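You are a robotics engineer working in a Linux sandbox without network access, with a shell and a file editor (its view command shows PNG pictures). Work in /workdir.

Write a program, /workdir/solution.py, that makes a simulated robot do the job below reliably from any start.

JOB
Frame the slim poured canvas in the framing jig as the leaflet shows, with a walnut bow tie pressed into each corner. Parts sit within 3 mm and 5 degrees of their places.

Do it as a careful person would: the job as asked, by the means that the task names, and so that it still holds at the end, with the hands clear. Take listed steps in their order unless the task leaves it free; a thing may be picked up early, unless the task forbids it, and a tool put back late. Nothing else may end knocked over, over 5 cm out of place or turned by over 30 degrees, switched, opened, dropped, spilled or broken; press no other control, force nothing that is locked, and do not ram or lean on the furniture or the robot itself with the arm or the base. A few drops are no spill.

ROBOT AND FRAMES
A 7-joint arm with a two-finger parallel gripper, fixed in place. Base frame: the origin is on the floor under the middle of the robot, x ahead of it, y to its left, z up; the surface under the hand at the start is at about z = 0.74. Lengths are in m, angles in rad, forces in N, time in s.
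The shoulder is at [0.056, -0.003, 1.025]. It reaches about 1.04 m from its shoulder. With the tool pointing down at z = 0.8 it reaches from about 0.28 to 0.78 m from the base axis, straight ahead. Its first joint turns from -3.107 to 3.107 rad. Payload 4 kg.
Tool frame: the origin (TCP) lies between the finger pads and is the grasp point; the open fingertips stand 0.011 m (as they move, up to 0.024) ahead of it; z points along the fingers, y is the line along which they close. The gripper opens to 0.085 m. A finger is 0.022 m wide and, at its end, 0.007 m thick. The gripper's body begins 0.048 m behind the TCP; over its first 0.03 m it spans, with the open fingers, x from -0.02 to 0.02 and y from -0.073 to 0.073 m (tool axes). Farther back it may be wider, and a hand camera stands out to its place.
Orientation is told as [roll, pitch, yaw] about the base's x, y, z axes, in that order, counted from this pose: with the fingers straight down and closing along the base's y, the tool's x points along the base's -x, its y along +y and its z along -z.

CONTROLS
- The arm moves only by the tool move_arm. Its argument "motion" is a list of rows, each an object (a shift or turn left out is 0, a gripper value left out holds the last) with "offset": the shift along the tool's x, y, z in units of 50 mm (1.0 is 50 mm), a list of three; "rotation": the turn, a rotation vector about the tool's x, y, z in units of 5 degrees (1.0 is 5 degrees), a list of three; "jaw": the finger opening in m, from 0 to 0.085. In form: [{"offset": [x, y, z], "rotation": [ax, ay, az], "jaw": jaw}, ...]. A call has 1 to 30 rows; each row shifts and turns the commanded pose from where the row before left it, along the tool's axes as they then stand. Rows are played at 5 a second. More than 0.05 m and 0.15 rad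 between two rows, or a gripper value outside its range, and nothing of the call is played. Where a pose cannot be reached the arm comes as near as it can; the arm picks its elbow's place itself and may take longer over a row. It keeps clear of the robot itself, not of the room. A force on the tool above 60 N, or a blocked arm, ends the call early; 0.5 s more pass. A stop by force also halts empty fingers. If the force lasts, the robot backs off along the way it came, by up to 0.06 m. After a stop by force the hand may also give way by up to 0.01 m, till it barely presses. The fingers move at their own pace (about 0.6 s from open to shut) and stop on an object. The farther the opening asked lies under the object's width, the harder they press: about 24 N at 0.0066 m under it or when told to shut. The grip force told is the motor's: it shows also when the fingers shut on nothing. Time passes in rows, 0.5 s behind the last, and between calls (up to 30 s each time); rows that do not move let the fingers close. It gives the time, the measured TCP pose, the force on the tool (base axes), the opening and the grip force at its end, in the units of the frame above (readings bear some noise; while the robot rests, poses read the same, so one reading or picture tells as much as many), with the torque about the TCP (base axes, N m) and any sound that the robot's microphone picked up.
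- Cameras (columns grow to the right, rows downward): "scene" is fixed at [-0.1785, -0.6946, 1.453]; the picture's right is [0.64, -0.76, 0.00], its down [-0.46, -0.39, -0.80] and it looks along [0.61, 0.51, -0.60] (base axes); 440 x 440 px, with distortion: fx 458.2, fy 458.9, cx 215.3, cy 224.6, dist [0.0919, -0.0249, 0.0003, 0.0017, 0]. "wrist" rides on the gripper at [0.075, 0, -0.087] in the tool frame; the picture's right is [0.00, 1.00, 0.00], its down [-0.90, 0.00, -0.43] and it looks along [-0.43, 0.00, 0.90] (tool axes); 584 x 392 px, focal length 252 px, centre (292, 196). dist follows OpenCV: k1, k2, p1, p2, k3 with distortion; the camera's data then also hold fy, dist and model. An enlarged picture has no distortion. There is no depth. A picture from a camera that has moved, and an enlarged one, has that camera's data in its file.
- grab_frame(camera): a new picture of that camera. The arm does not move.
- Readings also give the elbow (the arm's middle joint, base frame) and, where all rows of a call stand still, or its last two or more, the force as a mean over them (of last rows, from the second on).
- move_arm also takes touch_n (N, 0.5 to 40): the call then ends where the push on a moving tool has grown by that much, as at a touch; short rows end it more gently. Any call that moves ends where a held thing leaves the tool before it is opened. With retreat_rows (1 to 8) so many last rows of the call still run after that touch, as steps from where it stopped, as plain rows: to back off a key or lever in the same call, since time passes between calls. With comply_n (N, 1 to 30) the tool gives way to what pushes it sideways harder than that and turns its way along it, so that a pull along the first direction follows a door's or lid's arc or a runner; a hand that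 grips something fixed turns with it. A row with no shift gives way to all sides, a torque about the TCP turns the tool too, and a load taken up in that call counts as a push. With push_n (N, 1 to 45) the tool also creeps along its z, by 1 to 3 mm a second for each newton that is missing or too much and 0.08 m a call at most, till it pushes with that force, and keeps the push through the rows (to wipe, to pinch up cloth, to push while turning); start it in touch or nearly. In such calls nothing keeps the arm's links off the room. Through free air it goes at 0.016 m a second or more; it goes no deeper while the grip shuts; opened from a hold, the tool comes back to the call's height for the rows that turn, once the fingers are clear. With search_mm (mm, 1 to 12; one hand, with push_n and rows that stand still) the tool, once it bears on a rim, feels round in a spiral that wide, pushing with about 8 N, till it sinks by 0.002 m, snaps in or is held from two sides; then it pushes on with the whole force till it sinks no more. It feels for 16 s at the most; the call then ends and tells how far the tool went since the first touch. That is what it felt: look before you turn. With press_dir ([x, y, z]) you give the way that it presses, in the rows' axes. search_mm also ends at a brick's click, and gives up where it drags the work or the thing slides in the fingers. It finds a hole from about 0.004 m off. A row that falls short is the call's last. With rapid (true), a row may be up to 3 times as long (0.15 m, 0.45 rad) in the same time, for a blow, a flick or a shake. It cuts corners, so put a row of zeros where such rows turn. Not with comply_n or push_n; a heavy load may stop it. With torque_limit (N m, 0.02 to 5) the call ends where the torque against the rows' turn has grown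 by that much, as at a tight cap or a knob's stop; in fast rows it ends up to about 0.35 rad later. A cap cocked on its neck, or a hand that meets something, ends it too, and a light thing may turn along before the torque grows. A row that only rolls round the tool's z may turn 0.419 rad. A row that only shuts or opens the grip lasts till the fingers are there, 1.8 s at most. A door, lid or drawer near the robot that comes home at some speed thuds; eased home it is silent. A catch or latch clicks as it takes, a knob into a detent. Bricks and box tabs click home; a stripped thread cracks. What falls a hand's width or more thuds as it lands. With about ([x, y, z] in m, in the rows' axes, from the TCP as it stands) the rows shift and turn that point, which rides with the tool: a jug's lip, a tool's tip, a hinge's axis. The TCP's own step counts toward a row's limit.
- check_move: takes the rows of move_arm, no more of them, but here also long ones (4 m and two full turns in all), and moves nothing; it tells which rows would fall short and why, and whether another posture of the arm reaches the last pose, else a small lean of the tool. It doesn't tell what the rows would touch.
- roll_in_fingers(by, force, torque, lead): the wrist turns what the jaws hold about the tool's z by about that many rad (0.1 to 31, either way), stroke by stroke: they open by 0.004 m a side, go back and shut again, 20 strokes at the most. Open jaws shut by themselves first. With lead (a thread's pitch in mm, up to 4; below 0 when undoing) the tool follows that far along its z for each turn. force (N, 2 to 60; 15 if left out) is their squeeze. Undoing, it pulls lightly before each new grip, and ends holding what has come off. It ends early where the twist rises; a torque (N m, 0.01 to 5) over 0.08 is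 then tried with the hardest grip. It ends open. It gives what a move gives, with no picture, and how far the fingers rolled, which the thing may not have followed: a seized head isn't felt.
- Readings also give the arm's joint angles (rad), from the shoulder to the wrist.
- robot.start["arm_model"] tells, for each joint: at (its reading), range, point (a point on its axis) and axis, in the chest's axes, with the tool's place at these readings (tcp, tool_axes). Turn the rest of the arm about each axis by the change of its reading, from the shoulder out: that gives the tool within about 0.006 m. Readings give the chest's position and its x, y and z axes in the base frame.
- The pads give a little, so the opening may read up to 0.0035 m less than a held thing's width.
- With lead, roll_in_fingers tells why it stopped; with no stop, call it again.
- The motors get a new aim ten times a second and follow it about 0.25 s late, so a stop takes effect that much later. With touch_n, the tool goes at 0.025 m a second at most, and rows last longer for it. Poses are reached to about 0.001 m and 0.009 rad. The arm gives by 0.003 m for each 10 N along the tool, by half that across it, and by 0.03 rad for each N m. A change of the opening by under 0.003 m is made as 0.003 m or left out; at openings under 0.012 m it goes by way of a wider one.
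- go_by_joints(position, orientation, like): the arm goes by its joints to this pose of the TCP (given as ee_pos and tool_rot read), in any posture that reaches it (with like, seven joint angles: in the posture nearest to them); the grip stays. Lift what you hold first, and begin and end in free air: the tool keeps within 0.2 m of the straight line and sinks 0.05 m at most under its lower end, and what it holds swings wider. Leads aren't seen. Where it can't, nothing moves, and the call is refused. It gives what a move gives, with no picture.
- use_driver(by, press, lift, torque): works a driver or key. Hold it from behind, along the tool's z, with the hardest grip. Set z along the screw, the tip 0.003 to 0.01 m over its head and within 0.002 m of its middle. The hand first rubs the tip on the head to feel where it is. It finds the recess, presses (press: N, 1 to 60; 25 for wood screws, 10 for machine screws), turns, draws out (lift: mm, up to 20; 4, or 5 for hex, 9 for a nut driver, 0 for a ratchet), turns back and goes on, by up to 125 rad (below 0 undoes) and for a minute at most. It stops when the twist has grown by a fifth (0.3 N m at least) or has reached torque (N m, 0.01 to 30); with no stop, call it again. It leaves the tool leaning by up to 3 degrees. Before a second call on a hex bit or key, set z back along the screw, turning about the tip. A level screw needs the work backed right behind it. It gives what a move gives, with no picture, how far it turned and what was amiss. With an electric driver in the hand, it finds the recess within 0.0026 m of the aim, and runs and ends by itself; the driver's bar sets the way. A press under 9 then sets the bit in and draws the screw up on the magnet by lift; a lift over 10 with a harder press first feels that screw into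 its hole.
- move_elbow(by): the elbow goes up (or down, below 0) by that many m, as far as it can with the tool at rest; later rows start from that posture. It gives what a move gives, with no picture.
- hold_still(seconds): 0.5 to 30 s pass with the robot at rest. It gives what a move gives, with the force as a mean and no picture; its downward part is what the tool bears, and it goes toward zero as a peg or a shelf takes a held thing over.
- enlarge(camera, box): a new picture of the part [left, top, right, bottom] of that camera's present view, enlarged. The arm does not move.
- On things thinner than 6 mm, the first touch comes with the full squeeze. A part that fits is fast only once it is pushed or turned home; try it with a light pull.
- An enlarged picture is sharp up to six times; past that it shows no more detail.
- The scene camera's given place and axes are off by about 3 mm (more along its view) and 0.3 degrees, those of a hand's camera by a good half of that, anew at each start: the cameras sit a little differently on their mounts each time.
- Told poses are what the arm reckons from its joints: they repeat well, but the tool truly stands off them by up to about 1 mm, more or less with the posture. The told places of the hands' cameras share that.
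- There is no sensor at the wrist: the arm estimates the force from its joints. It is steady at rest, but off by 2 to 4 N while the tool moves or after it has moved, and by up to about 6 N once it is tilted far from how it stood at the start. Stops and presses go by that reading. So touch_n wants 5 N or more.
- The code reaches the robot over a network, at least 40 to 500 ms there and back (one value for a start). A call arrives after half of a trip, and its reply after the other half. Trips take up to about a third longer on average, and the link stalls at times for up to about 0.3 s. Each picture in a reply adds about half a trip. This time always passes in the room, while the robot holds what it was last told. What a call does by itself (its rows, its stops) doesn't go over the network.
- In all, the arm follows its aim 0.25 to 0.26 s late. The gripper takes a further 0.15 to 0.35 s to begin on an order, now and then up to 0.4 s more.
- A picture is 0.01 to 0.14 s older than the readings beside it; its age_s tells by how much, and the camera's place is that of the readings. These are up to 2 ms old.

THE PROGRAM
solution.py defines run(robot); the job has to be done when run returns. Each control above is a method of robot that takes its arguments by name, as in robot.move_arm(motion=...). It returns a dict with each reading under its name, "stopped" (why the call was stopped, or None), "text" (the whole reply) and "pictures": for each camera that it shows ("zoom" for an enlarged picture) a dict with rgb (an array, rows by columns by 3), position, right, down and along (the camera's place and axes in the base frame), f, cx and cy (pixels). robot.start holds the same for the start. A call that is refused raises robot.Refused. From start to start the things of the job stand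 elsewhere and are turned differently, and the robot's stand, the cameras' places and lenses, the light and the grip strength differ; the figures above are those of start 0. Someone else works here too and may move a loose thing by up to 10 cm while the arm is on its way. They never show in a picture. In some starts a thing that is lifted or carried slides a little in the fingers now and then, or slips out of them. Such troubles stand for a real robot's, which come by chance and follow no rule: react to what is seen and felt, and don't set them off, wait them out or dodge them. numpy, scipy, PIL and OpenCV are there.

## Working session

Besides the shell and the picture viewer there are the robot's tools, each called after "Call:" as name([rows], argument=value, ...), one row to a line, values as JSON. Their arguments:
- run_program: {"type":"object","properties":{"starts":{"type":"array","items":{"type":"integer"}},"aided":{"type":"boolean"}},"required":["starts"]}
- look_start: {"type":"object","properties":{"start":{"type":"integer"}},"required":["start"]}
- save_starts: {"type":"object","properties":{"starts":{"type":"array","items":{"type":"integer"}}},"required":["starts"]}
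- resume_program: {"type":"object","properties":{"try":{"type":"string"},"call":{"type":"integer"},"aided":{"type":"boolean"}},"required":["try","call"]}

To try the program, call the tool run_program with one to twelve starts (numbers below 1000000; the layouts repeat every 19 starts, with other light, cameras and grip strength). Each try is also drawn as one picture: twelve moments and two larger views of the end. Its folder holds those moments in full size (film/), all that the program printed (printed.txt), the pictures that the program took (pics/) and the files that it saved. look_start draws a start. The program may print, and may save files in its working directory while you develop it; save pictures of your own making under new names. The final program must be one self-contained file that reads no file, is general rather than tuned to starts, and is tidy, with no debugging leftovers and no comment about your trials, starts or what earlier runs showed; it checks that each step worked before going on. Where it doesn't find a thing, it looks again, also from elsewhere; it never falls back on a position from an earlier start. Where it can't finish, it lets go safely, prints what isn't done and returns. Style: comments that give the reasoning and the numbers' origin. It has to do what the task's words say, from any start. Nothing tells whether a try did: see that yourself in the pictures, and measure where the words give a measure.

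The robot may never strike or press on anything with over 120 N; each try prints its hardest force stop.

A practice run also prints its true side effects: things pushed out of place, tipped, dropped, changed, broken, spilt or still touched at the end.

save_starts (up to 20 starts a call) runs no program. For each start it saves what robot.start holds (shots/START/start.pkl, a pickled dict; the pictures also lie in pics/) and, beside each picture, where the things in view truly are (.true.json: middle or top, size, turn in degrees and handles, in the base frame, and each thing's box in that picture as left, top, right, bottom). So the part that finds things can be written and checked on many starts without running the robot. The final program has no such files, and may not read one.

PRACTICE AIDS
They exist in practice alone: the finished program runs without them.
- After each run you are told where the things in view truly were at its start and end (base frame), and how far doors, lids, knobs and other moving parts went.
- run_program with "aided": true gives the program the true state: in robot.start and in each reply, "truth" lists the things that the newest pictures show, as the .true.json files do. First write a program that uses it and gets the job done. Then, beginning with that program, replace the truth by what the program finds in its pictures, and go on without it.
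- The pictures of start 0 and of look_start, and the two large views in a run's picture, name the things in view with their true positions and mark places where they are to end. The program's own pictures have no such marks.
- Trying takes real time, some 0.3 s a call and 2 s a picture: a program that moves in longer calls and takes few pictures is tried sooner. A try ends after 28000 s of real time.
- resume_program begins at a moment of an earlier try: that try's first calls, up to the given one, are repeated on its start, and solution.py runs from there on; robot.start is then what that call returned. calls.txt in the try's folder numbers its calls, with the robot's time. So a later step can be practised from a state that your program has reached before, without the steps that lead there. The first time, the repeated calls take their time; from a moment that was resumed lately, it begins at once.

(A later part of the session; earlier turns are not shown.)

View /workdir/m1.png

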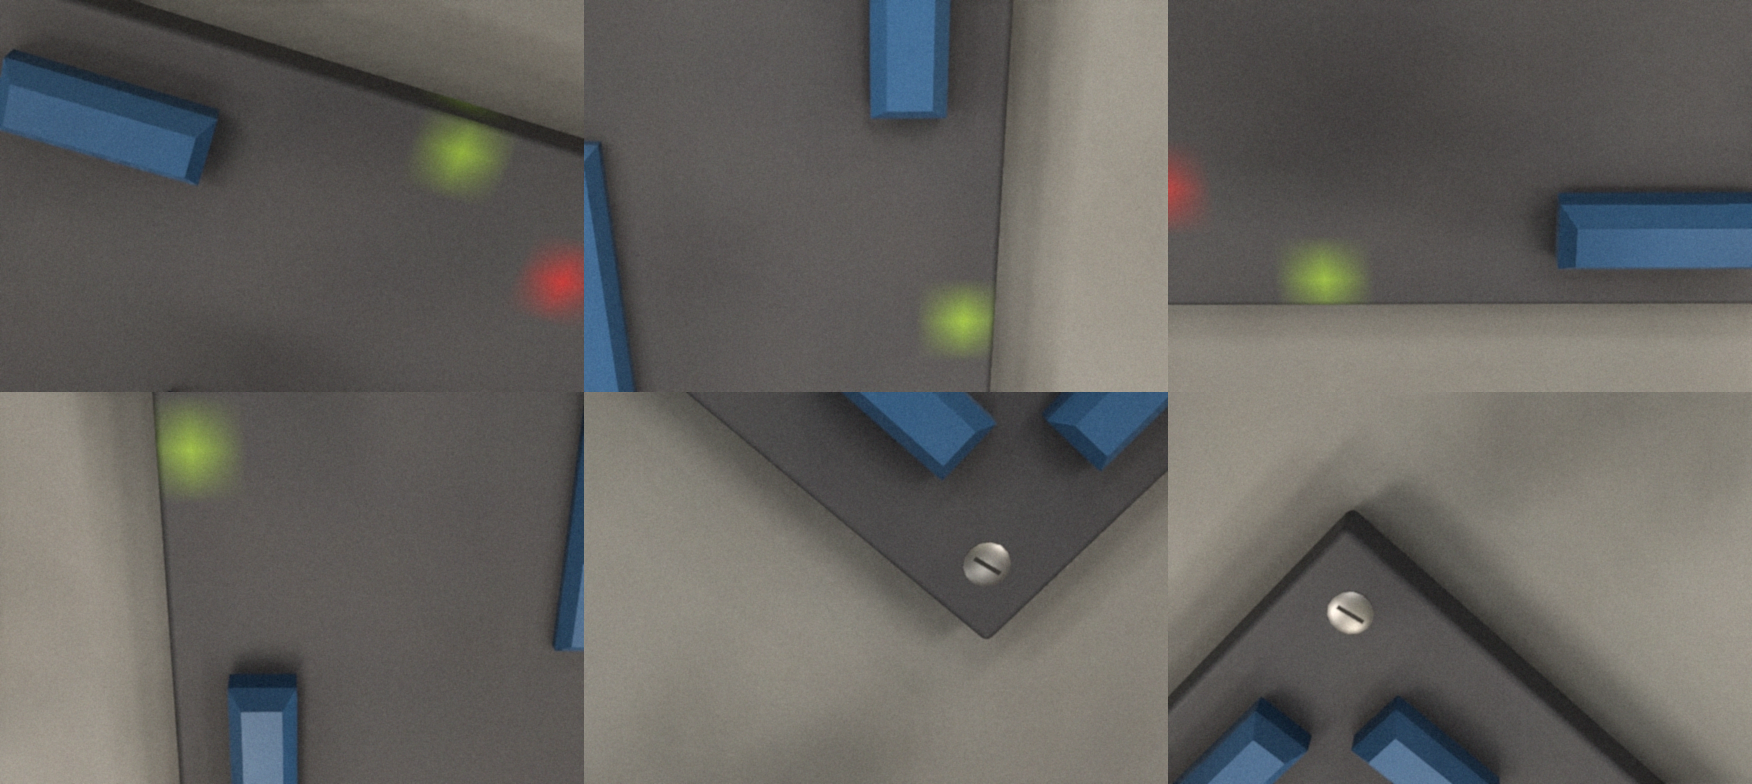

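View /workdir/m2.png

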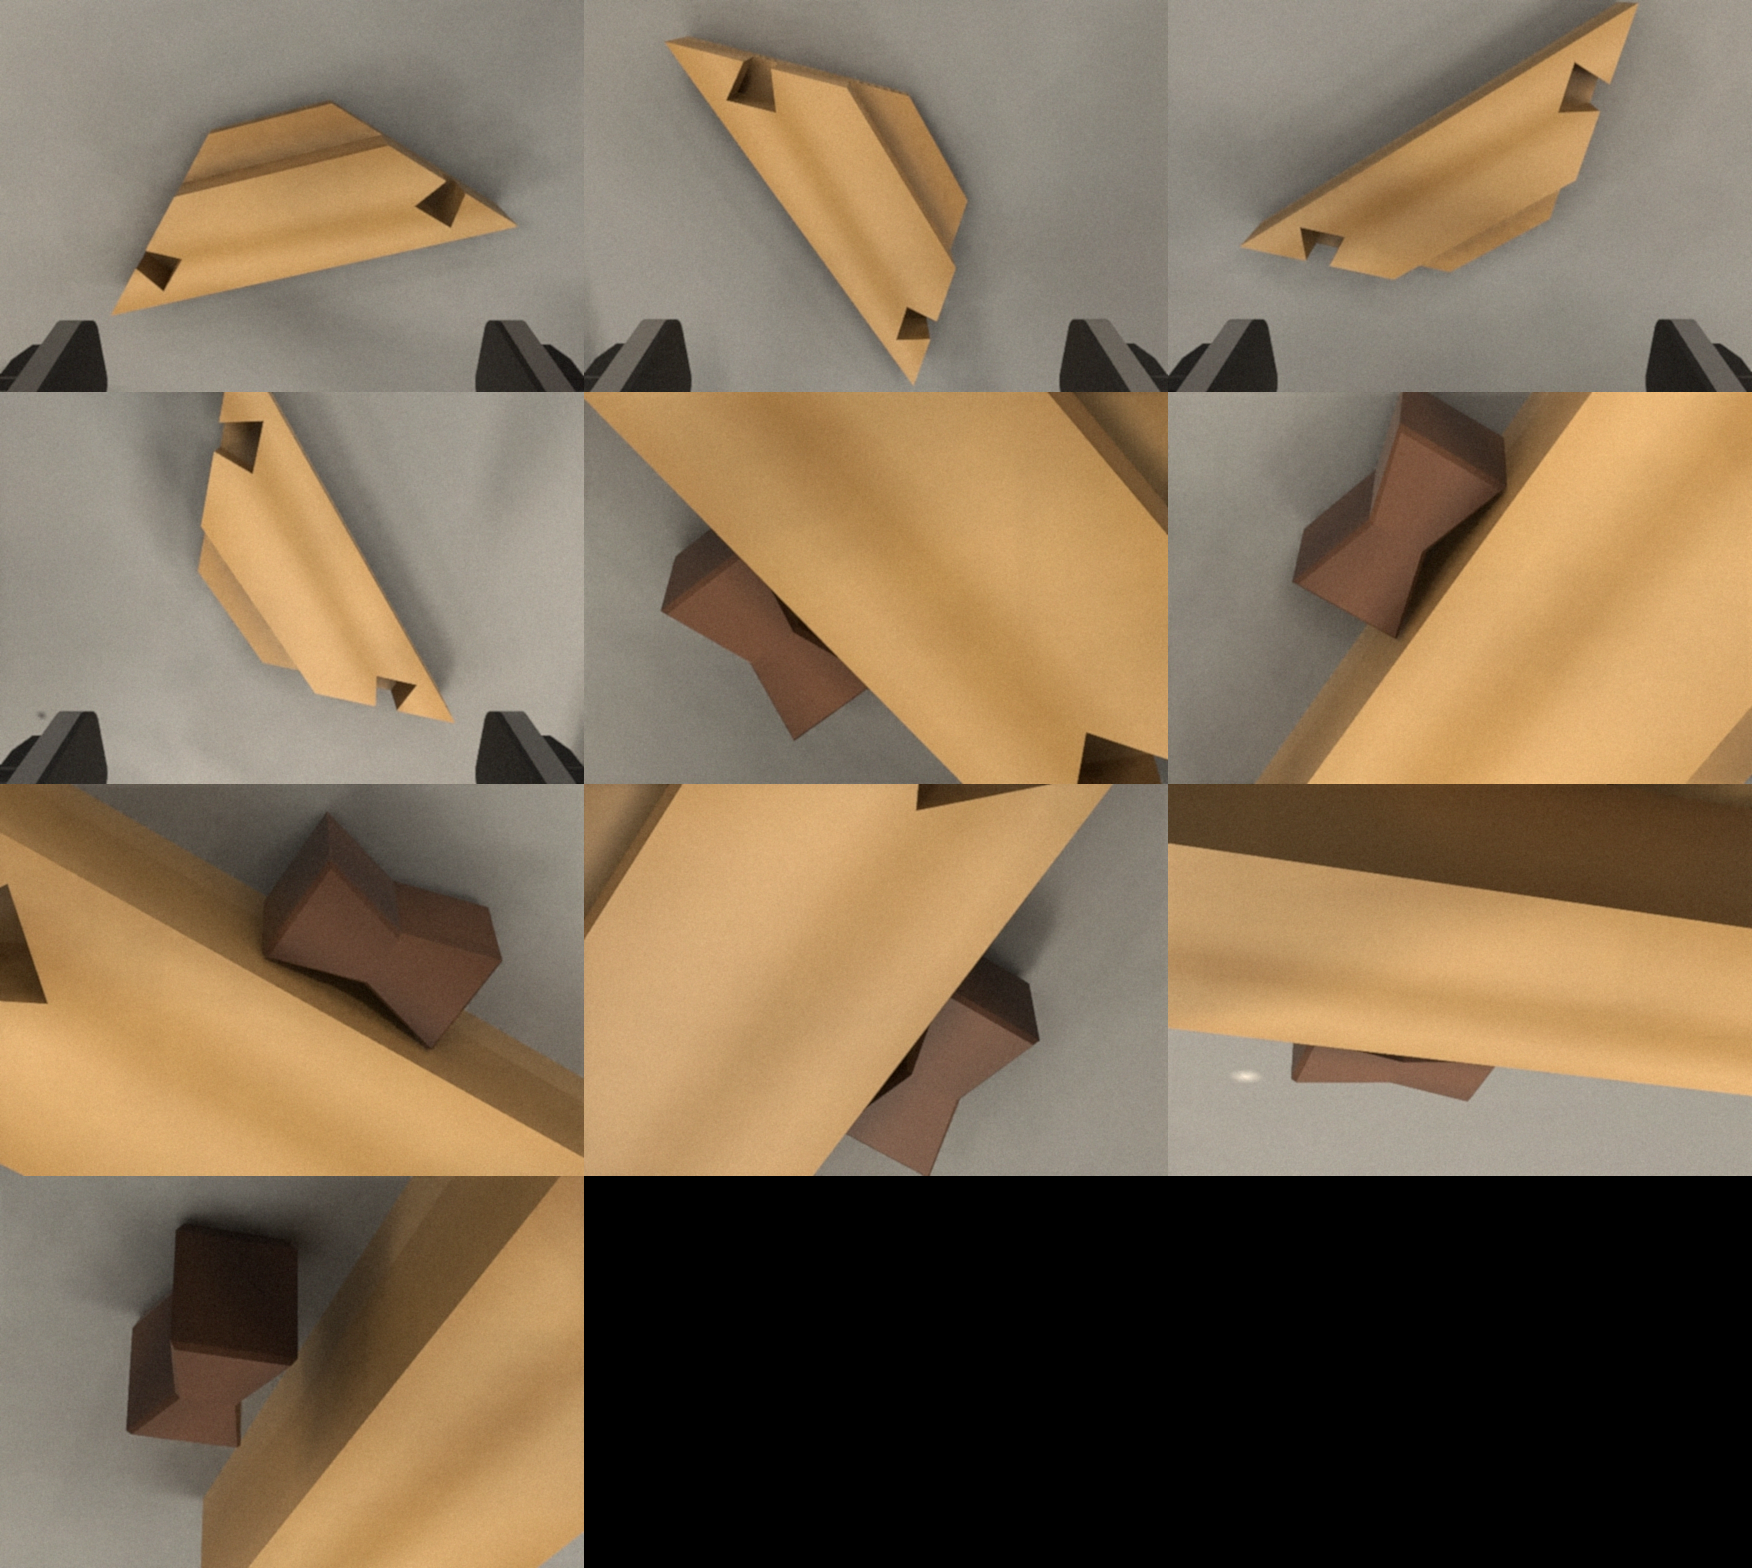

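```bash
cd /workdir; mkdir -p dev; cat > dev/g.py <<'E'
import numpy as np, cv2, pickle
from scipy.spatial.transform import Rotation as Rot
from scipy.spatial import ConvexHull
from scipy import ndimage as ndi
from PIL import Image
R0=np.diag([-1.,1,-1])
def cam(p):
    R=np.array([p['right'],p['down'],p['along']]).T
    U,_,V=np.linalg.svd(R); return U@V,np.array(p['position'],float)
def rect(p,z,x0,x1,y0,y1,res):
    R,t=cam(p)
    xs=np.arange(x1,x0,-res); ys=np.arange(y1,y0,-res)
    X=np.stack(np.broadcast_arrays(xs[:,None],ys[None,:],z),-1)
    c=(X-t)@R
    u=p['cx']+p['f']*c[...,0]/c[...,2]-.5; v=p['cy']+p['f']*c[...,1]/c[...,2]-.5
    return cv2.remap(p['rgb'],u.astype('f4'),v.astype('f4'),cv2.INTER_CUBIC)
E
python3 - <<'E'
import sys; sys.path.insert(0,'dev')
from g import *
L=pickle.load(open('runs/006_start0/log.pkl','rb'))
ims=[rect(p,0.752,0.44,0.66,-0.27,0.07,0.0004) for t,p in L if t=='jig']
for i in ims:
    for x in np.arange(0.45,0.66,0.01): i[int(round((0.66-x)/0.0004)),:10+10*(round(x*100)%5==0)]=255
    for y in np.arange(-0.26,0.07,0.01): i[:10+10*(round(y*100)%5==0),int(round((0.07-y)/0.0004))]=255
Image.fromarray(np.vstack([np.hstack(ims[:2]),np.hstack(ims[2:])])).save('m1.png')
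E
```

```text
(no output)
```

View /workdir/m1.png

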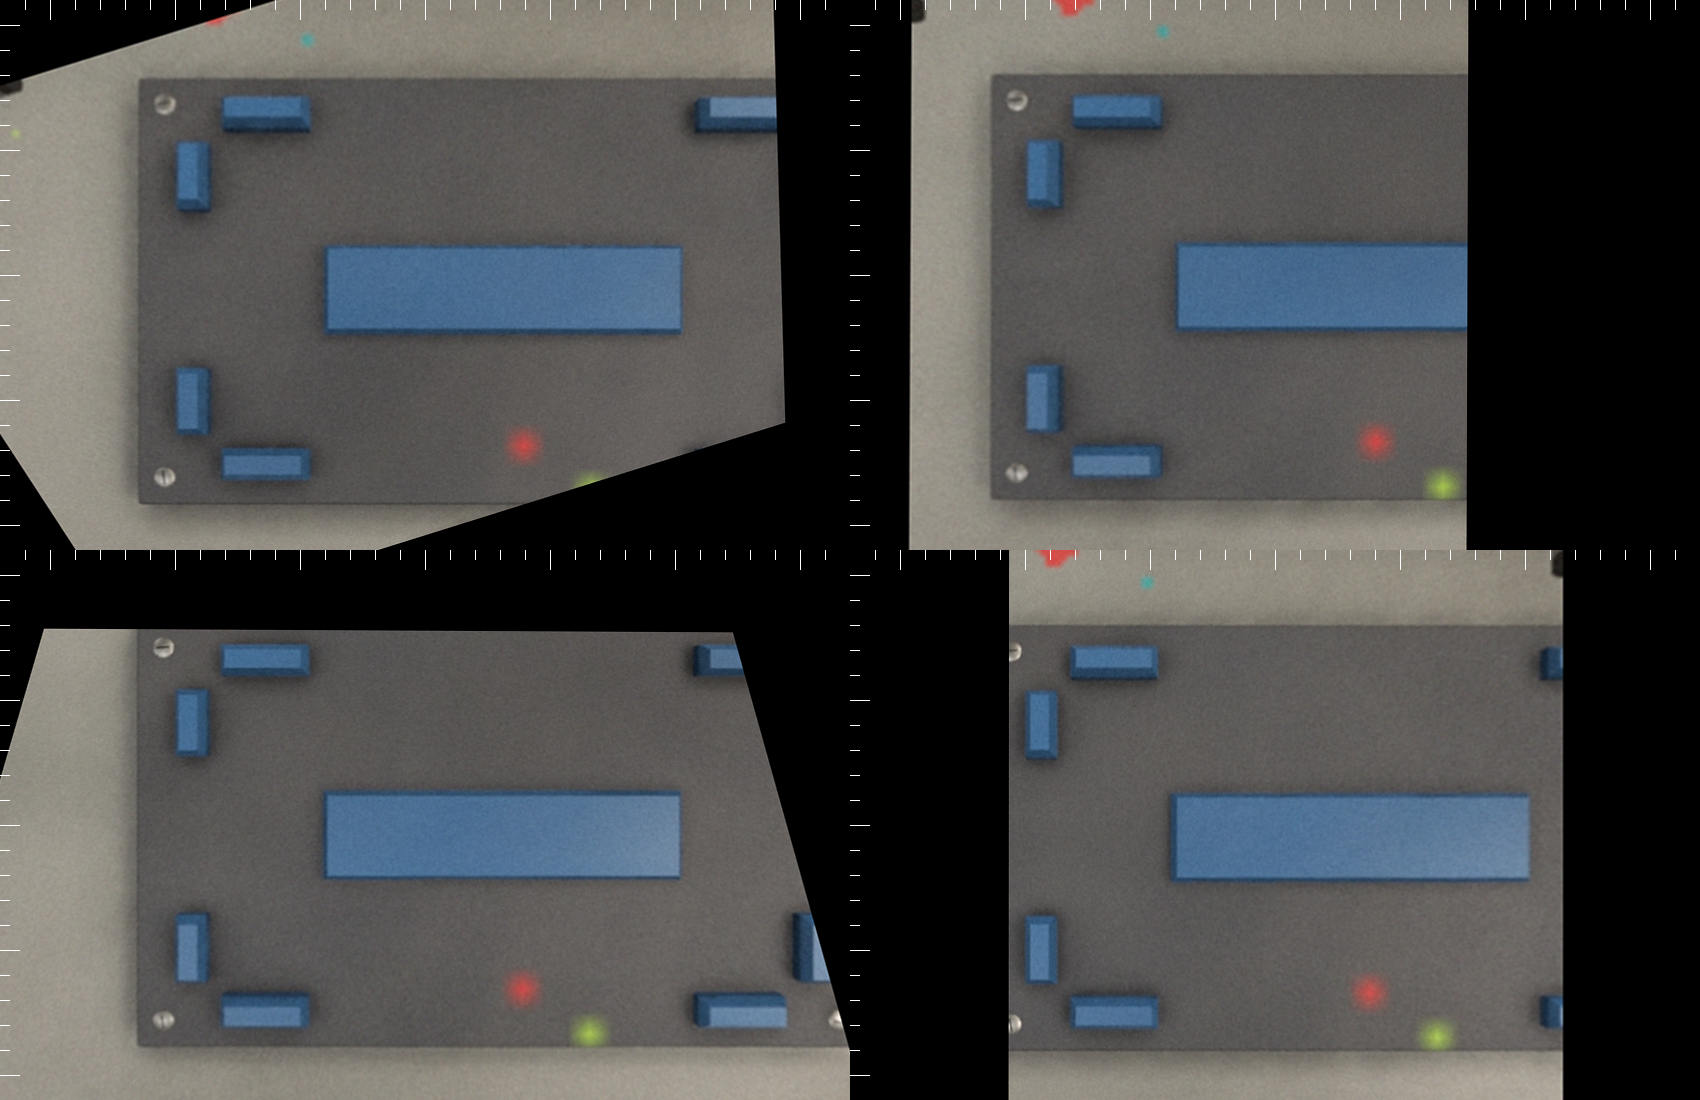

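```bash
cd /workdir; cat >> dev/g.py <<'E'

def planes(V):
    eq=ConvexHull(V).equations
    return np.unique(np.round(eq,7),axis=0)
def hidden(P,eye,solids,eps=5e-5):
    out=np.zeros(len(P),bool); D=eye-P
    for eq in solids:
        a=P@eq[:,:3].T+eq[:,3]+eps; b=D@eq[:,:3].T
        with np.errstate(divide='ignore',invalid='ignore'): t=-a/b
        lo=np.where(b<0,t,0).max(1); hi=np.where(b>0,t,1).min(1)
        out|=np.maximum(lo,0)<np.minimum(hi,1)
    return out
def px(p,C): return np.stack([p['cx']-.5+p['f']*C[...,0]/C[...,2],p['cy']-.5+p['f']*C[...,1]/C[...,2]],-1)
def ring(V): return [(V[i],V[(i+1)%len(V)]) for i in range(len(V))]
def devfit(model,camof,x0,views,sig,reaches=(8,5,3,2,1.5,1.5),step=6,draw=None):
    x=np.array(x0,float); sig=np.array(sig,float)
    ims=[p['rgb'].astype('f4') for p in views]
    for reach in reaches:
        E,S=model(x); obs=[]
        for k,p in enumerate(views):
            R,t=camof(x,k); U=px(p,(E-t)@R); L=np.linalg.norm(U[:,1]-U[:,0],axis=1)
            n=np.clip((L/step).astype(int),0,300); i=np.repeat(np.arange(len(E)),n); s=np.concatenate([(np.arange(m)+1)/(m+1) for m in n])
            P=E[i,0]+s[:,None]*(E[i,1]-E[i,0]); u=px(p,(P-t)@R); T=((U[:,1]-U[:,0])/L[:,None])[i]; N=T[:,::-1]*[1,-1]
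            h,w=ims[k].shape[:2]
            ok=~hidden(P,t,S)&(u[:,0]>8)&(u[:,0]<w-9)&(u[:,1]>8)&(u[:,1]<h-9)
            i,s,u,T,N=i[ok],s[ok],u[ok],T[ok],N[ok]
            d=np.arange(-reach-4,reach+4.01,.5)
            G=u[:,None,None]+d[None,:,None,None]*N[:,None,None]+np.arange(-3,4)[None,None,:,None]*T[:,None,None]
            prof=cv2.remap(ims[k],G[...,0].reshape(len(u),-1).astype('f4'),G[...,1].reshape(len(u),-1).astype('f4'),cv2.INTER_LINEAR).reshape(len(u),len(d),7,3).mean(2)
            g=np.linalg.norm(ndi.gaussian_filter1d(prof,1.4,axis=1,order=1),axis=2)*2
            pk=(g[:,1:-1]>g[:,:-2])&(g[:,1:-1]>=g[:,2:])&(abs(d[1:-1])<=reach)&(g[:,1:-1]>3)
            sc=np.where(pk,np.minimum(g[:,1:-1],15)*np.exp(-.5*(d[1:-1]/reach*1.5)**2),0); j=sc.argmax(1)+1; ok=sc.max(1)>0
            r=np.arange(len(u)); a,b,c=g[r,j-1],g[r,j],g[r,j+1]
            off=d[j]+.25*(a-c)/np.minimum(a-2*b+c,-1e-6)
            obs.append((i[ok],s[ok],(u+off[:,None]*N)[ok],N[ok],u[~ok]))
        def res(x):
            E,_=model(x,False); o=[]
            for k,(i,s,q,N,_) in enumerate(obs):
                R,t=camof(x,k); o.append(((px(views[k],(E[i,0]+s[:,None]*(E[i,1]-E[i,0])-t)@R)-q)*N).sum(1))
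            return np.concatenate(o)
        r0=res(x); J=np.stack([(res(x+np.eye(len(x))[a]*1e-6)-r0)/1e-6 for a in range(len(x))],1)
        dx=np.zeros(len(x))
        for it in range(10):
            r=r0+J@dx; w=1/(1+(r/(.25*reach))**2)
            dx=-np.linalg.solve((J.T*w)@J+np.diag(1/sig**2),(J.T*w)@r0+(x-x0)/sig**2)
        x+=dx
    r=res(x); print('n',len(r),'rms',r.std(),'med',np.median(abs(r)))
    if draw:
        E,S=model(x); out=[]
        for k,(i,s,q,N,miss) in enumerate(obs):
            im=cv2.resize(views[k]['rgb'],None,fx=1.5,fy=1.5,interpolation=cv2.INTER_CUBIC); R,t=camof(x,k)
            for a in px(views[k],(E[i,0]+s[:,None]*(E[i,1]-E[i,0])-t)@R): cv2.circle(im,tuple(np.round(a*1.5+.25).astype(int)),1,(0,255,0),-1)
            for a in miss: cv2.circle(im,tuple(np.round(a*1.5+.25).astype(int)),1,(255,0,0),-1)
            out.append(im)
        draw.extend(out)
    return x
def mont(ims,n,out='m1.png'):
    ims=list(ims)
    while len(ims)%n: ims.append(ims[0]*0)
    Image.fromarray(np.vstack([np.hstack(ims[i:i+n]) for i in range(0,len(ims),n)])).save(out)
def rz(a): return Rot.from_rotvec([0,0,a]).as_matrix()
def rv(v): return Rot.from_rotvec(v).as_matrix()
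E
cat > dev/jigfit.py <<'E'
import sys; sys.path.insert(0,'dev')
from g import *
L=pickle.load(open('runs/006_start0/log.pkl','rb'))
V=[p for t,p in L if t in('jig','stop')]
def rect_(cx,cy,a,b,z): return np.array([(cx+i*a,cy+j*b,z) for i,j in((1,1),(-1,1),(-1,-1),(1,-1))])
names='bx by px py ph pc pch lx ly lw ll sx sy sw sl sh sc sch'.split()
v0=np.array([85,145,17.5,71,4,1,1.5,70,94.5,6,17,45,123,6,13,8,2.5,4])*1e-3
def block(cx,cy,a,b,h,c,ch):
    A=rect_(cx,cy,a,b,0);B=rect_(cx,cy,a,b,h-ch);C=rect_(cx,cy,a-c,b-c,h)
    return ring(A)+ring(B)+ring(C)+list(zip(B,C)),np.vstack([A,B,C])
def model(x,sol=True):
    bx,by,px_,py,ph,pc,pch,lx,ly,lw,ll,sx,sy,sw,sl,sh,sc,sch=x[10:28]
    E=ring(rect_(0,0,bx,by,0)); S=[]
    e,s=block(0,0,px_,py,ph,pc,pch);E+=e;S.append(s)
    for i in(1,-1):
        for j in (1,-1):
            e,s=block(i*lx,j*ly,lw,ll,sh,sc,sch);E+=e;S.append(s)
            e,s=block(i*sx,j*sy,sl,sw,sh,sc,sch);E+=e;S.append(s)
    return np.array(E),[planes(s) for s in S] if sol else None
def camof(x,k):
    R,t=cam(V[k]); e=x[28+6*k:34+6*k]; t=t+R@x[4:7]+e[:3]; R=rv(e[3:])@R@rv(x[7:10]); J=rz(x[3])
    return J.T@R,J.T@(t-x[:3])
x0=np.r_[0.5445,-0.131,0.75,0,np.zeros(6),v0,np.zeros(6*len(V))]
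sig=np.r_[[.01]*4,[.002]*3,[.003]*3,[1e-6]*18,([3e-5]*3+[3e-5]*3)*len(V)]
x=devfit(model,camof,x0,V,sig,reaches=(12,8,5,3)); print(x[:10].round(4))
sig[10:28]=.001
d=[0];x=devfit(model,camof,x,V,sig,reaches=(4,3,3,2,2,1.5,1.5),draw=d)
print(x[:10].round(4)); print({n:round(float(v)*1e3,2) for n,v in zip(names,x[10:28])}); print((x[28:].reshape(-1,6)*1e3).round(2))
mont([d[5],d[7],d[8],d[10]],2); np.save('dev/jig0.npy',x)
E
python3 dev/jigfit.py
```

```text
n 3606 rms 1.2038248093319852 med 0.826881024763485
[ 5.452e-01 -1.305e-01  7.509e-01 -6.000e-04  2.000e-04  4.000e-04
  1.000e-03 -5.000e-04 -3.000e-04  6.000e-04]
n 3450 rms 0.5255471361248049 med 0.23593521055015185
[ 5.451e-01 -1.304e-01  7.520e-01 -8.000e-04  2.000e-04  1.400e-03
  1.500e-03  2.000e-03 -4.000e-04  4.000e-04]
{'bx': 84.8, 'by': 145.05, 'px': 17.64, 'py': 70.95, 'ph': 4.08, 'pc': 1.91, 'pch': 2.09, 'lx': 69.07, 'ly': 93.69, 'lw': 6.31, 'll': 17.23, 'sx': 44.32, 'sy': 122.35, 'sw': 6.2, 'sl': 13.22, 'sh': 8.64, 'sc': 2.64, 'sch': 4.96}
[[ 0.07 -0.04  0.03 -0.01 -0.02  0.  ]
 [-0.02 -0.01 -0.04 -0.    0.01  0.  ]
 [-0.   -0.04  0.02 -0.01  0.   -0.  ]
 [-0.01  0.05 -0.    0.01  0.    0.  ]
 [-0.   -0.01 -0.   -0.    0.   -0.  ]
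 [ 0.01 -0.   -0.02 -0.   -0.   -0.  ]
 [-0.07 -0.    0.04 -0.    0.01 -0.  ]
 [ 0.05 -0.02 -0.01 -0.   -0.01  0.  ]
 [ 0.03  0.01 -0.01  0.   -0.   -0.  ]
 [-0.05  0.05 -0.02  0.01  0.01 -0.  ]]
```

View /workdir/m1.png

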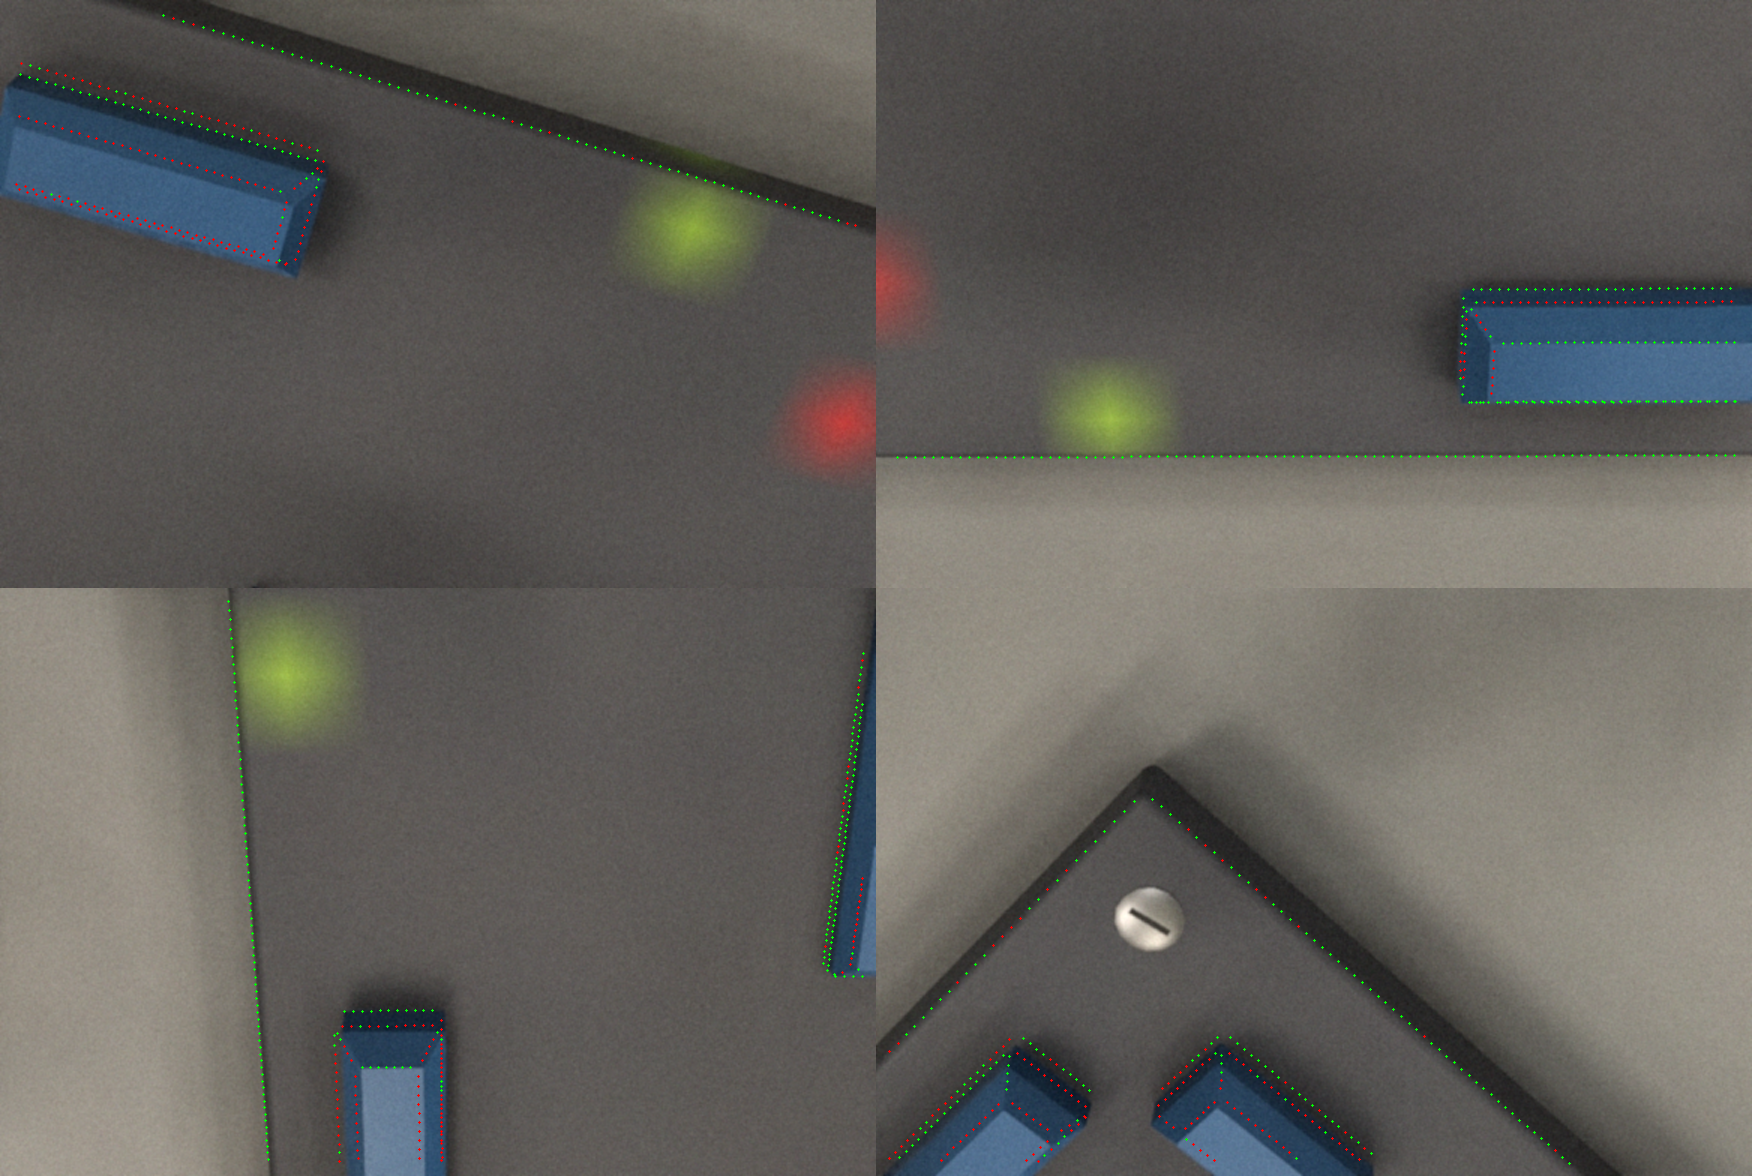

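```bash
cd /workdir; python3 - <<'E'
s=open('dev/jigfit.py').read()
a=s.index("x=devfit(model,camof,x0")
s=s[:a]+'''
import g
sig[10:28]=.001
x0[:3]=[.5451,-.1305,.752]
for sh,sc,sch,ph in ((8,2.5,5,4),(10,2.5,5,4),(9,2.5,5,5),(10,2.5,6,3)):
  for lx in (68.3,):
    x0[10:28]=np.array([85,145,17.5,70.5,ph,1.5,3,lx,94,6,17,44.5,121.5,6,13,sh,sc,sch])*1e-3
    d=[0];x=devfit(model,camof,x0,V,sig,reaches=(8,8,6,6,4,4,3,3,2,2,1.5,1.5),draw=d)
    print((x[:10]*1e3).round(2)); print({n:round(float(v)*1e3,2) for n,v in zip(names,x[10:28])})
    if sh==9: mont([d[5],d[7],d[8],d[10]],2); np.save('dev/jig0.npy',x)
'''
open('dev/jigfit.py','w').write(s)
E
sed -i 's/^from PIL import Image/from PIL import Image\nnp.set_printoptions(suppress=True,linewidth=200)/' dev/g.py; python3 dev/jigfit.py
```

```text
n 4096 rms 0.6511183166906164 med 0.25651550552137803
[ 545.06 -130.07  753.83   -0.15    0.22    1.59    1.17    0.47   -0.18   -0.38]
{'bx': 84.53, 'by': 144.55, 'px': 16.81, 'py': 69.62, 'ph': 4.95, 'pc': 1.23, 'pch': 4.98, 'lx': 68.36, 'ly': 92.99, 'lw': 6.04, 'll': 16.99, 'sx': 43.91, 'sy': 121.43, 'sw': 6.03, 'sl': 13.02, 'sh': 9.07, 'sc': 2.49, 'sch': 4.1}
n 4107 rms 0.6538420459718298 med 0.2571217633012538
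[ 545.06 -130.07  753.78   -0.15    0.23    1.59    1.19    0.51   -0.19   -0.37]
{'bx': 84.54, 'by': 144.56, 'px': 16.8, 'py': 69.62, 'ph': 4.98, 'pc': 1.22, 'pch': 5.02, 'lx': 68.36, 'ly': 92.99, 'lw': 6.03, 'll': 16.99, 'sx': 43.91, 'sy': 121.42, 'sw': 6.03, 'sl': 13.02, 'sh': 9.11, 'sc': 2.48, 'sch': 4.1}
n 3510 rms 0.7886332079386384 med 0.20574057809336335
[ 545.08 -130.08  754.05   -0.15    0.25    1.71    0.88    0.73   -0.31   -0.26]
{'bx': 84.55, 'by': 144.55, 'px': 17.06, 'py': 69.97, 'ph': 4.92, 'pc': 1.49, 'pch': 4.06, 'lx': 68.39, 'ly': 92.99, 'lw': 6.04, 'll': 16.98, 'sx': 43.93, 'sy': 121.42, 'sw': 6.03, 'sl': 13.03, 'sh': 9.06, 'sc': 2.49, 'sch': 4.11}
n 3415 rms 0.544682084211157 med 0.21564214213907384
[ 545.07 -130.16  754.     -0.16    0.23    1.69    0.91    0.62   -0.24   -0.29]
{'bx': 84.55, 'by': 144.65, 'px': 17.02, 'py': 68.9, 'ph': 2.32, 'pc': -0.51, 'pch': 1.59, 'lx': 68.38, 'ly': 93.01, 'lw': 6.04, 'll': 17.04, 'sx': 43.93, 'sy': 121.5, 'sw': 6.03, 'sl': 13.02, 'sh': 9.1, 'sc': 2.49, 'sch': 4.12}
```

```bash
cd /workdir; python3 - <<'E'
s=open('dev/jigfit.py').read()
a=s.index("import g")
s=s[:a]+'''
sig[10:28]=.001; sig[17:28]=1e-6
x0[:3]=[.5451,-.1301,.754]
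for px_,py,ph,pc,pch in ((17.6,70.6,5,2,3),(17.6,70.6,4,2,2.5),(17,70,5,1.5,2.5)):
    x0[10:28]=np.array([84.55,144.55,px_,py,ph,pc,pch,68.4,93,6,17,44,121.4,6,13,9,2.5,4])*1e-3; x0[4:7]=[.00025,.0017,.0009]
    d=[0];x=devfit(model,camof,x0,V,sig,reaches=(3,2,2,1.5,1.5,1,1),draw=d)
    print((x[:10]*1e3).round(2)); print({n:round(float(v)*1e3,2) for n,v in zip(names,x[10:17])})
np.save('dev/jig0.npy',x)
mont([cv2.resize(a,None,fx=4,fy=4,interpolation=cv2.INTER_CUBIC) for a in (V[5]['rgb'][120:220,0:150],V[7]['rgb'][190:290,434:584],V[0]['rgb'][100:200,120:270],V[3]['rgb'][10:110,220:370])],2)
'''
open('dev/jigfit.py','w').write(s)
E
python3 dev/jigfit.py
cat > dev/barfit.py <<'E'
import sys; sys.path.insert(0,'dev')
from g import *
L=pickle.load(open('runs/006_start0/log.pkl','rb'))
V=[p for t,p in L if t=='bar']; c=np.load('dev/jig0.npy')[4:10]
ims=[]
for p in V:
    R,t=cam(p); p['position']=t+R@c[:3]; R=R@rv(c[3:]); p['right'],p['down'],p['along']=R.T
    ims.append(rect(p,0.758,0.28,0.42,-0.24,-0.10,0.0002))
mont(ims,2,'m2.png')
E
python3 dev/barfit.py
```

```text
n 3723 rms 0.42406403491765776 med 0.19486755760425592
[ 545.08 -130.03  754.09   -0.12    0.26    1.81    0.96    1.06   -0.34   -0.26]
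{'bx': 84.54, 'by': 144.51, 'px': 17.46, 'py': 70.34, 'ph': 4.88, 'pc': 1.88, 'pch': 2.88}
n 3727 rms 0.4247629787821111 med 0.19204554874198007
[ 545.08 -130.03  754.09   -0.12    0.27    1.81    0.97    1.1    -0.35   -0.27]
{'bx': 84.54, 'by': 144.51, 'px': 17.46, 'py': 70.34, 'ph': 4.85, 'pc': 1.88, 'pch': 2.84}
n 3723 rms 0.4245446766057622 med 0.19384537355068268
[ 545.08 -130.03  754.09   -0.12    0.26    1.81    0.96    1.07   -0.34   -0.26]
{'bx': 84.54, 'by': 144.51, 'px': 17.46, 'py': 70.33, 'ph': 4.88, 'pc': 1.88, 'pch': 2.87}
```

View /workdir/m2.png

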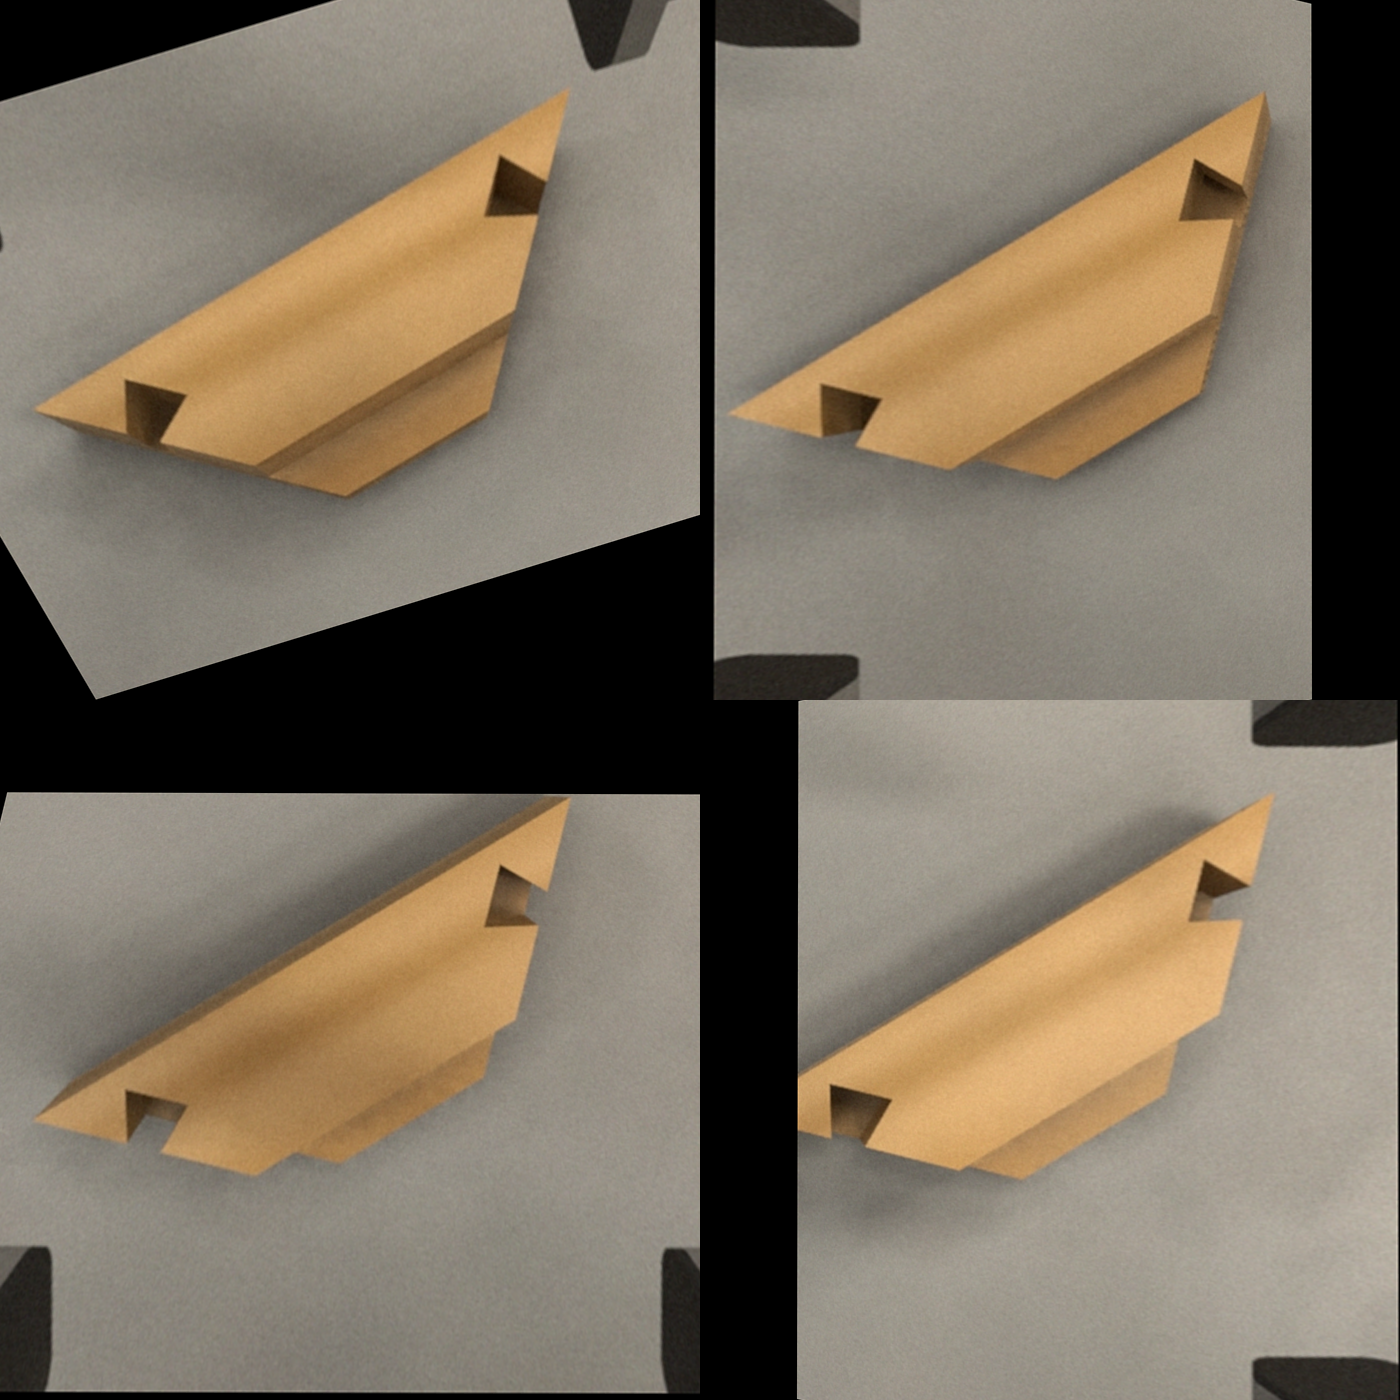

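```bash
cd /workdir; grep -ho '"foot_top_z": \[[0-9.]*' shots/*/pics/*.true.json | sort | uniq -c | sort -rn | head -3
cat > dev/barfit.py <<'E'
import sys; sys.path.insert(0,'dev')
from g import *
L=pickle.load(open('runs/006_start0/log.pkl','rb'))
V=[p for t,p in L if t=='bar']; c=np.load('dev/jig0.npy')[4:10]
names='L W H LW LH ps pn pe pl pd'.split()
def prism(P,z0,z1): return np.array([(*p,z) for p in P for z in(z0,z1)])
def model(x,sol=True):
    Lh,W,H,LW,LH,ps,pn,pe,pl,pd=x[10:20]
    # origin on the outer edge, y inward
    def side(s):
        m=np.array([-s,1])/2**.5; n=np.array([-s,-1])/2**.5; c=np.array([s*Lh,0])+ps*m
        return [np.array([s*Lh,0]),c-pn*m,c-pe*m+pl*n,c+pe*m+pl*n,c+pn*m,np.array([s*(Lh-W),W]),np.array([s*(Lh-LW),LW])]
    a,b=side(1),side(-1); z=lambda p,h:np.r_[p,h]
    E=ring([z(p,H) for p in a[:6]+b[5::-1]])+ring([z(p,LH) for p in (a[5],a[6],b[6],b[5])])+ring([z(p,0) for p in (a[0],a[6],b[6],b[0])])
    for q in (a,b):
        E+=ring([z(p,H-pd) for p in q[1:5]])+[(z(p,H-pd),z(p,H)) for p in q[1:5]]+[(z(q[0],0),z(q[0],H)),(z(q[5],LH),z(q[5],H)),(z(q[6],0),z(q[6],LH))]
    if not sol: return np.array(E),None
    S=[prism([a[0],a[6],b[6],b[0]],0,LH),prism([a[0],a[5],b[5],b[0]],0,H-pd),prism([a[0],a[2],b[2],b[0]],0,H),prism([a[2],a[3],b[3],b[2]],0,H),prism([a[3],a[5],b[5],b[3]],0,H)]
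    for q in (a,b): S+=[prism(q[:3],0,H),prism(q[3:6],0,H)]
    return np.array(E),[planes(s) for s in S]
def camof(x,k):
    R,t=cam(V[k]); e=x[20+6*k:26+6*k]; t=t+R@x[4:7]+e[:3]; R=rv(e[3:])@R@rv(x[7:10]); J=rz(x[3])
    return J.T@R,J.T@(t-x[:3])
yaw=np.radians(121); 
v0=np.array([62,32,18,44,6,22,3.5,6.3,10.2,14])*1e-3
x0=np.r_[0.42-252*.0002,-0.10-302*.0002,0.742,yaw,c,v0,np.zeros(6*len(V))]
sig=np.r_[[.01]*4,[1e-6]*6,[1e-6]*10,([3e-5]*3+[3e-5]*3)*len(V)]
x=devfit(model,camof,x0,V,sig,reaches=(12,8,5,3)); print(x[:10].round(4))
sig[10:20]=.002
d=[0];x=devfit(model,camof,x,V,sig,reaches=(6,6,4,3,3,2,2,1.5,1.5),draw=d,step=4)
print(x[:10].round(4)); print({n:round(float(v)*1e3,2) for n,v in zip(names,x[10:20])}); print((x[20:].reshape(-1,6)*1e3).round(2))
mont(d[1:],2)
E
python3 dev/barfit.py
cat > dev/tiefit.py <<'E'
import sys; sys.path.insert(0,'dev')
from g import *
L=pickle.load(open('runs/006_start0/log.pkl','rb'))
V=[p for t,p in L if t=='tie']; V=[V[i] for i in (1,2,5)]; c=np.load('dev/jig0.npy')[4:10]
import json
for f in ('010','014'):
    p=json.load(open(f'runs/005_start0/pics/{f}_zoom.json')); p['rgb']=np.array(Image.open(f'runs/005_start0/pics/{f}_zoom.png').convert('RGB')); V.append(p)
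names='l e n H l2 e2 n2 ch'.split()
def model(x,sol=True):
    l,e,n,H,l2,e2,n2,ch=x[10:18]
    o=lambda l,e,n,z:np.array([(l,e,z),(0,n,z),(-l,e,z),(-l,-e,z),(0,-n,z),(l,-e,z)])
    Rr=[o(l2,e2,n2,0),o(l,e,n,ch),o(l,e,n,H-ch),o(l2,e2,n2,H)]
    E=sum([ring(r) for r in Rr],[])+list(zip(Rr[1],Rr[2])); A=np.vstack(Rr)
    return np.array(E),[planes(A[A[:,0]>=0]),planes(A[A[:,0]<=0])] if sol else None
def camof(x,k):
    R,t=cam(V[k]); e=x[18+6*k:24+6*k]; t=t+R@x[4:7]+e[:3]; R=R@rv(x[7:10])
    o=x[:3].copy(); a=x[3]
    if k>=3: o[:2]+=x[-3:-1]; a+=x[-1]
    J=rz(a)
    return J.T@R,J.T@(t-o)
v0=np.array([10,6,3.2,14,9.5,5.4,2.7,1])*1e-3
x0=np.r_[0.489,-0.387,0.742,np.radians(-123),c,v0,np.zeros(6*len(V)),-.006,.009,np.radians(17)]
sig=np.r_[[.01]*4,[1e-6]*6,[1e-6]*8,([3e-4]*3+[3e-5]*3)*len(V),.01,.01,.1]
x=devfit(model,camof,x0,V,sig,reaches=(20,20,12,8,5)); print(x[:10].round(4))
sig[10:18]=.001; sig[13]=1e-6
d=[0];x=devfit(model,camof,x,V,sig,reaches=(5,4,3,3,2,2,1.5,1.5),draw=d,step=4)
print(x[:10].round(4)); print({n:round(float(v)*1e3,2) for n,v in zip(names,x[10:18])}); print((x[18:-3].reshape(-1,6)*1e3).round(2))
mont([a[:,100:700] for a in d[1:]],3,'m2.png')
E
python3 dev/tiefit.py
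```

```text
    360 "foot_top_z": [0.74
     20 "foot_top_z": [0.744
n 1217 rms 0.9352241473715469 med 0.3001108313565158
[ 0.3692 -0.1603  0.7423  2.1114  0.0003  0.0018  0.001   0.0011 -0.0003 -0.0003]
n 1811 rms 0.2573086223539719 med 0.09948328064718215
[ 0.3692 -0.1604  0.7429  2.1112  0.0003  0.0018  0.001   0.0011 -0.0003 -0.0003]
{'L': 61.81, 'W': 31.99, 'H': 17.44, 'LW': 43.93, 'LH': 5.39, 'ps': 22.7, 'pn': 3.4, 'pe': 6.28, 'pl': 10.3, 'pd': 12.6}
[[-0.03  0.11  0.02  0.02  0.    0.01]
 [-0.11 -0.15 -0.02 -0.02  0.02  0.  ]
 [ 0.15  0.05 -0.03  0.01 -0.02 -0.  ]
 [-0.   -0.02  0.03 -0.   -0.    0.  ]]
n 1329 rms 1.1659969954751581 med 0.4889714848844306
[ 0.4888 -0.3871  0.7421 -2.1451  0.0003  0.0018  0.001   0.0011 -0.0003 -0.0003]
n 1891 rms 0.6091621935578606 med 0.2576178967109507
[ 0.4887 -0.3868  0.7413 -2.1444  0.0003  0.0018  0.001   0.0011 -0.0003 -0.0003]
{'l': 10.08, 'e': 6.04, 'n': 3.23, 'H': 14.0, 'l2': 9.57, 'e2': 5.55, 'n2': 2.74, 'ch': 1.06}
[[-0.25 -0.42 -0.06  0.    0.    0.  ]
 [ 0.41  0.14 -0.46  0.    0.    0.  ]
 [-0.15  0.28  0.28  0.    0.    0.  ]
 [-0.4   0.01  0.42  0.    0.    0.  ]
 [ 0.4  -0.01 -0.17  0.    0.    0.  ]]
```

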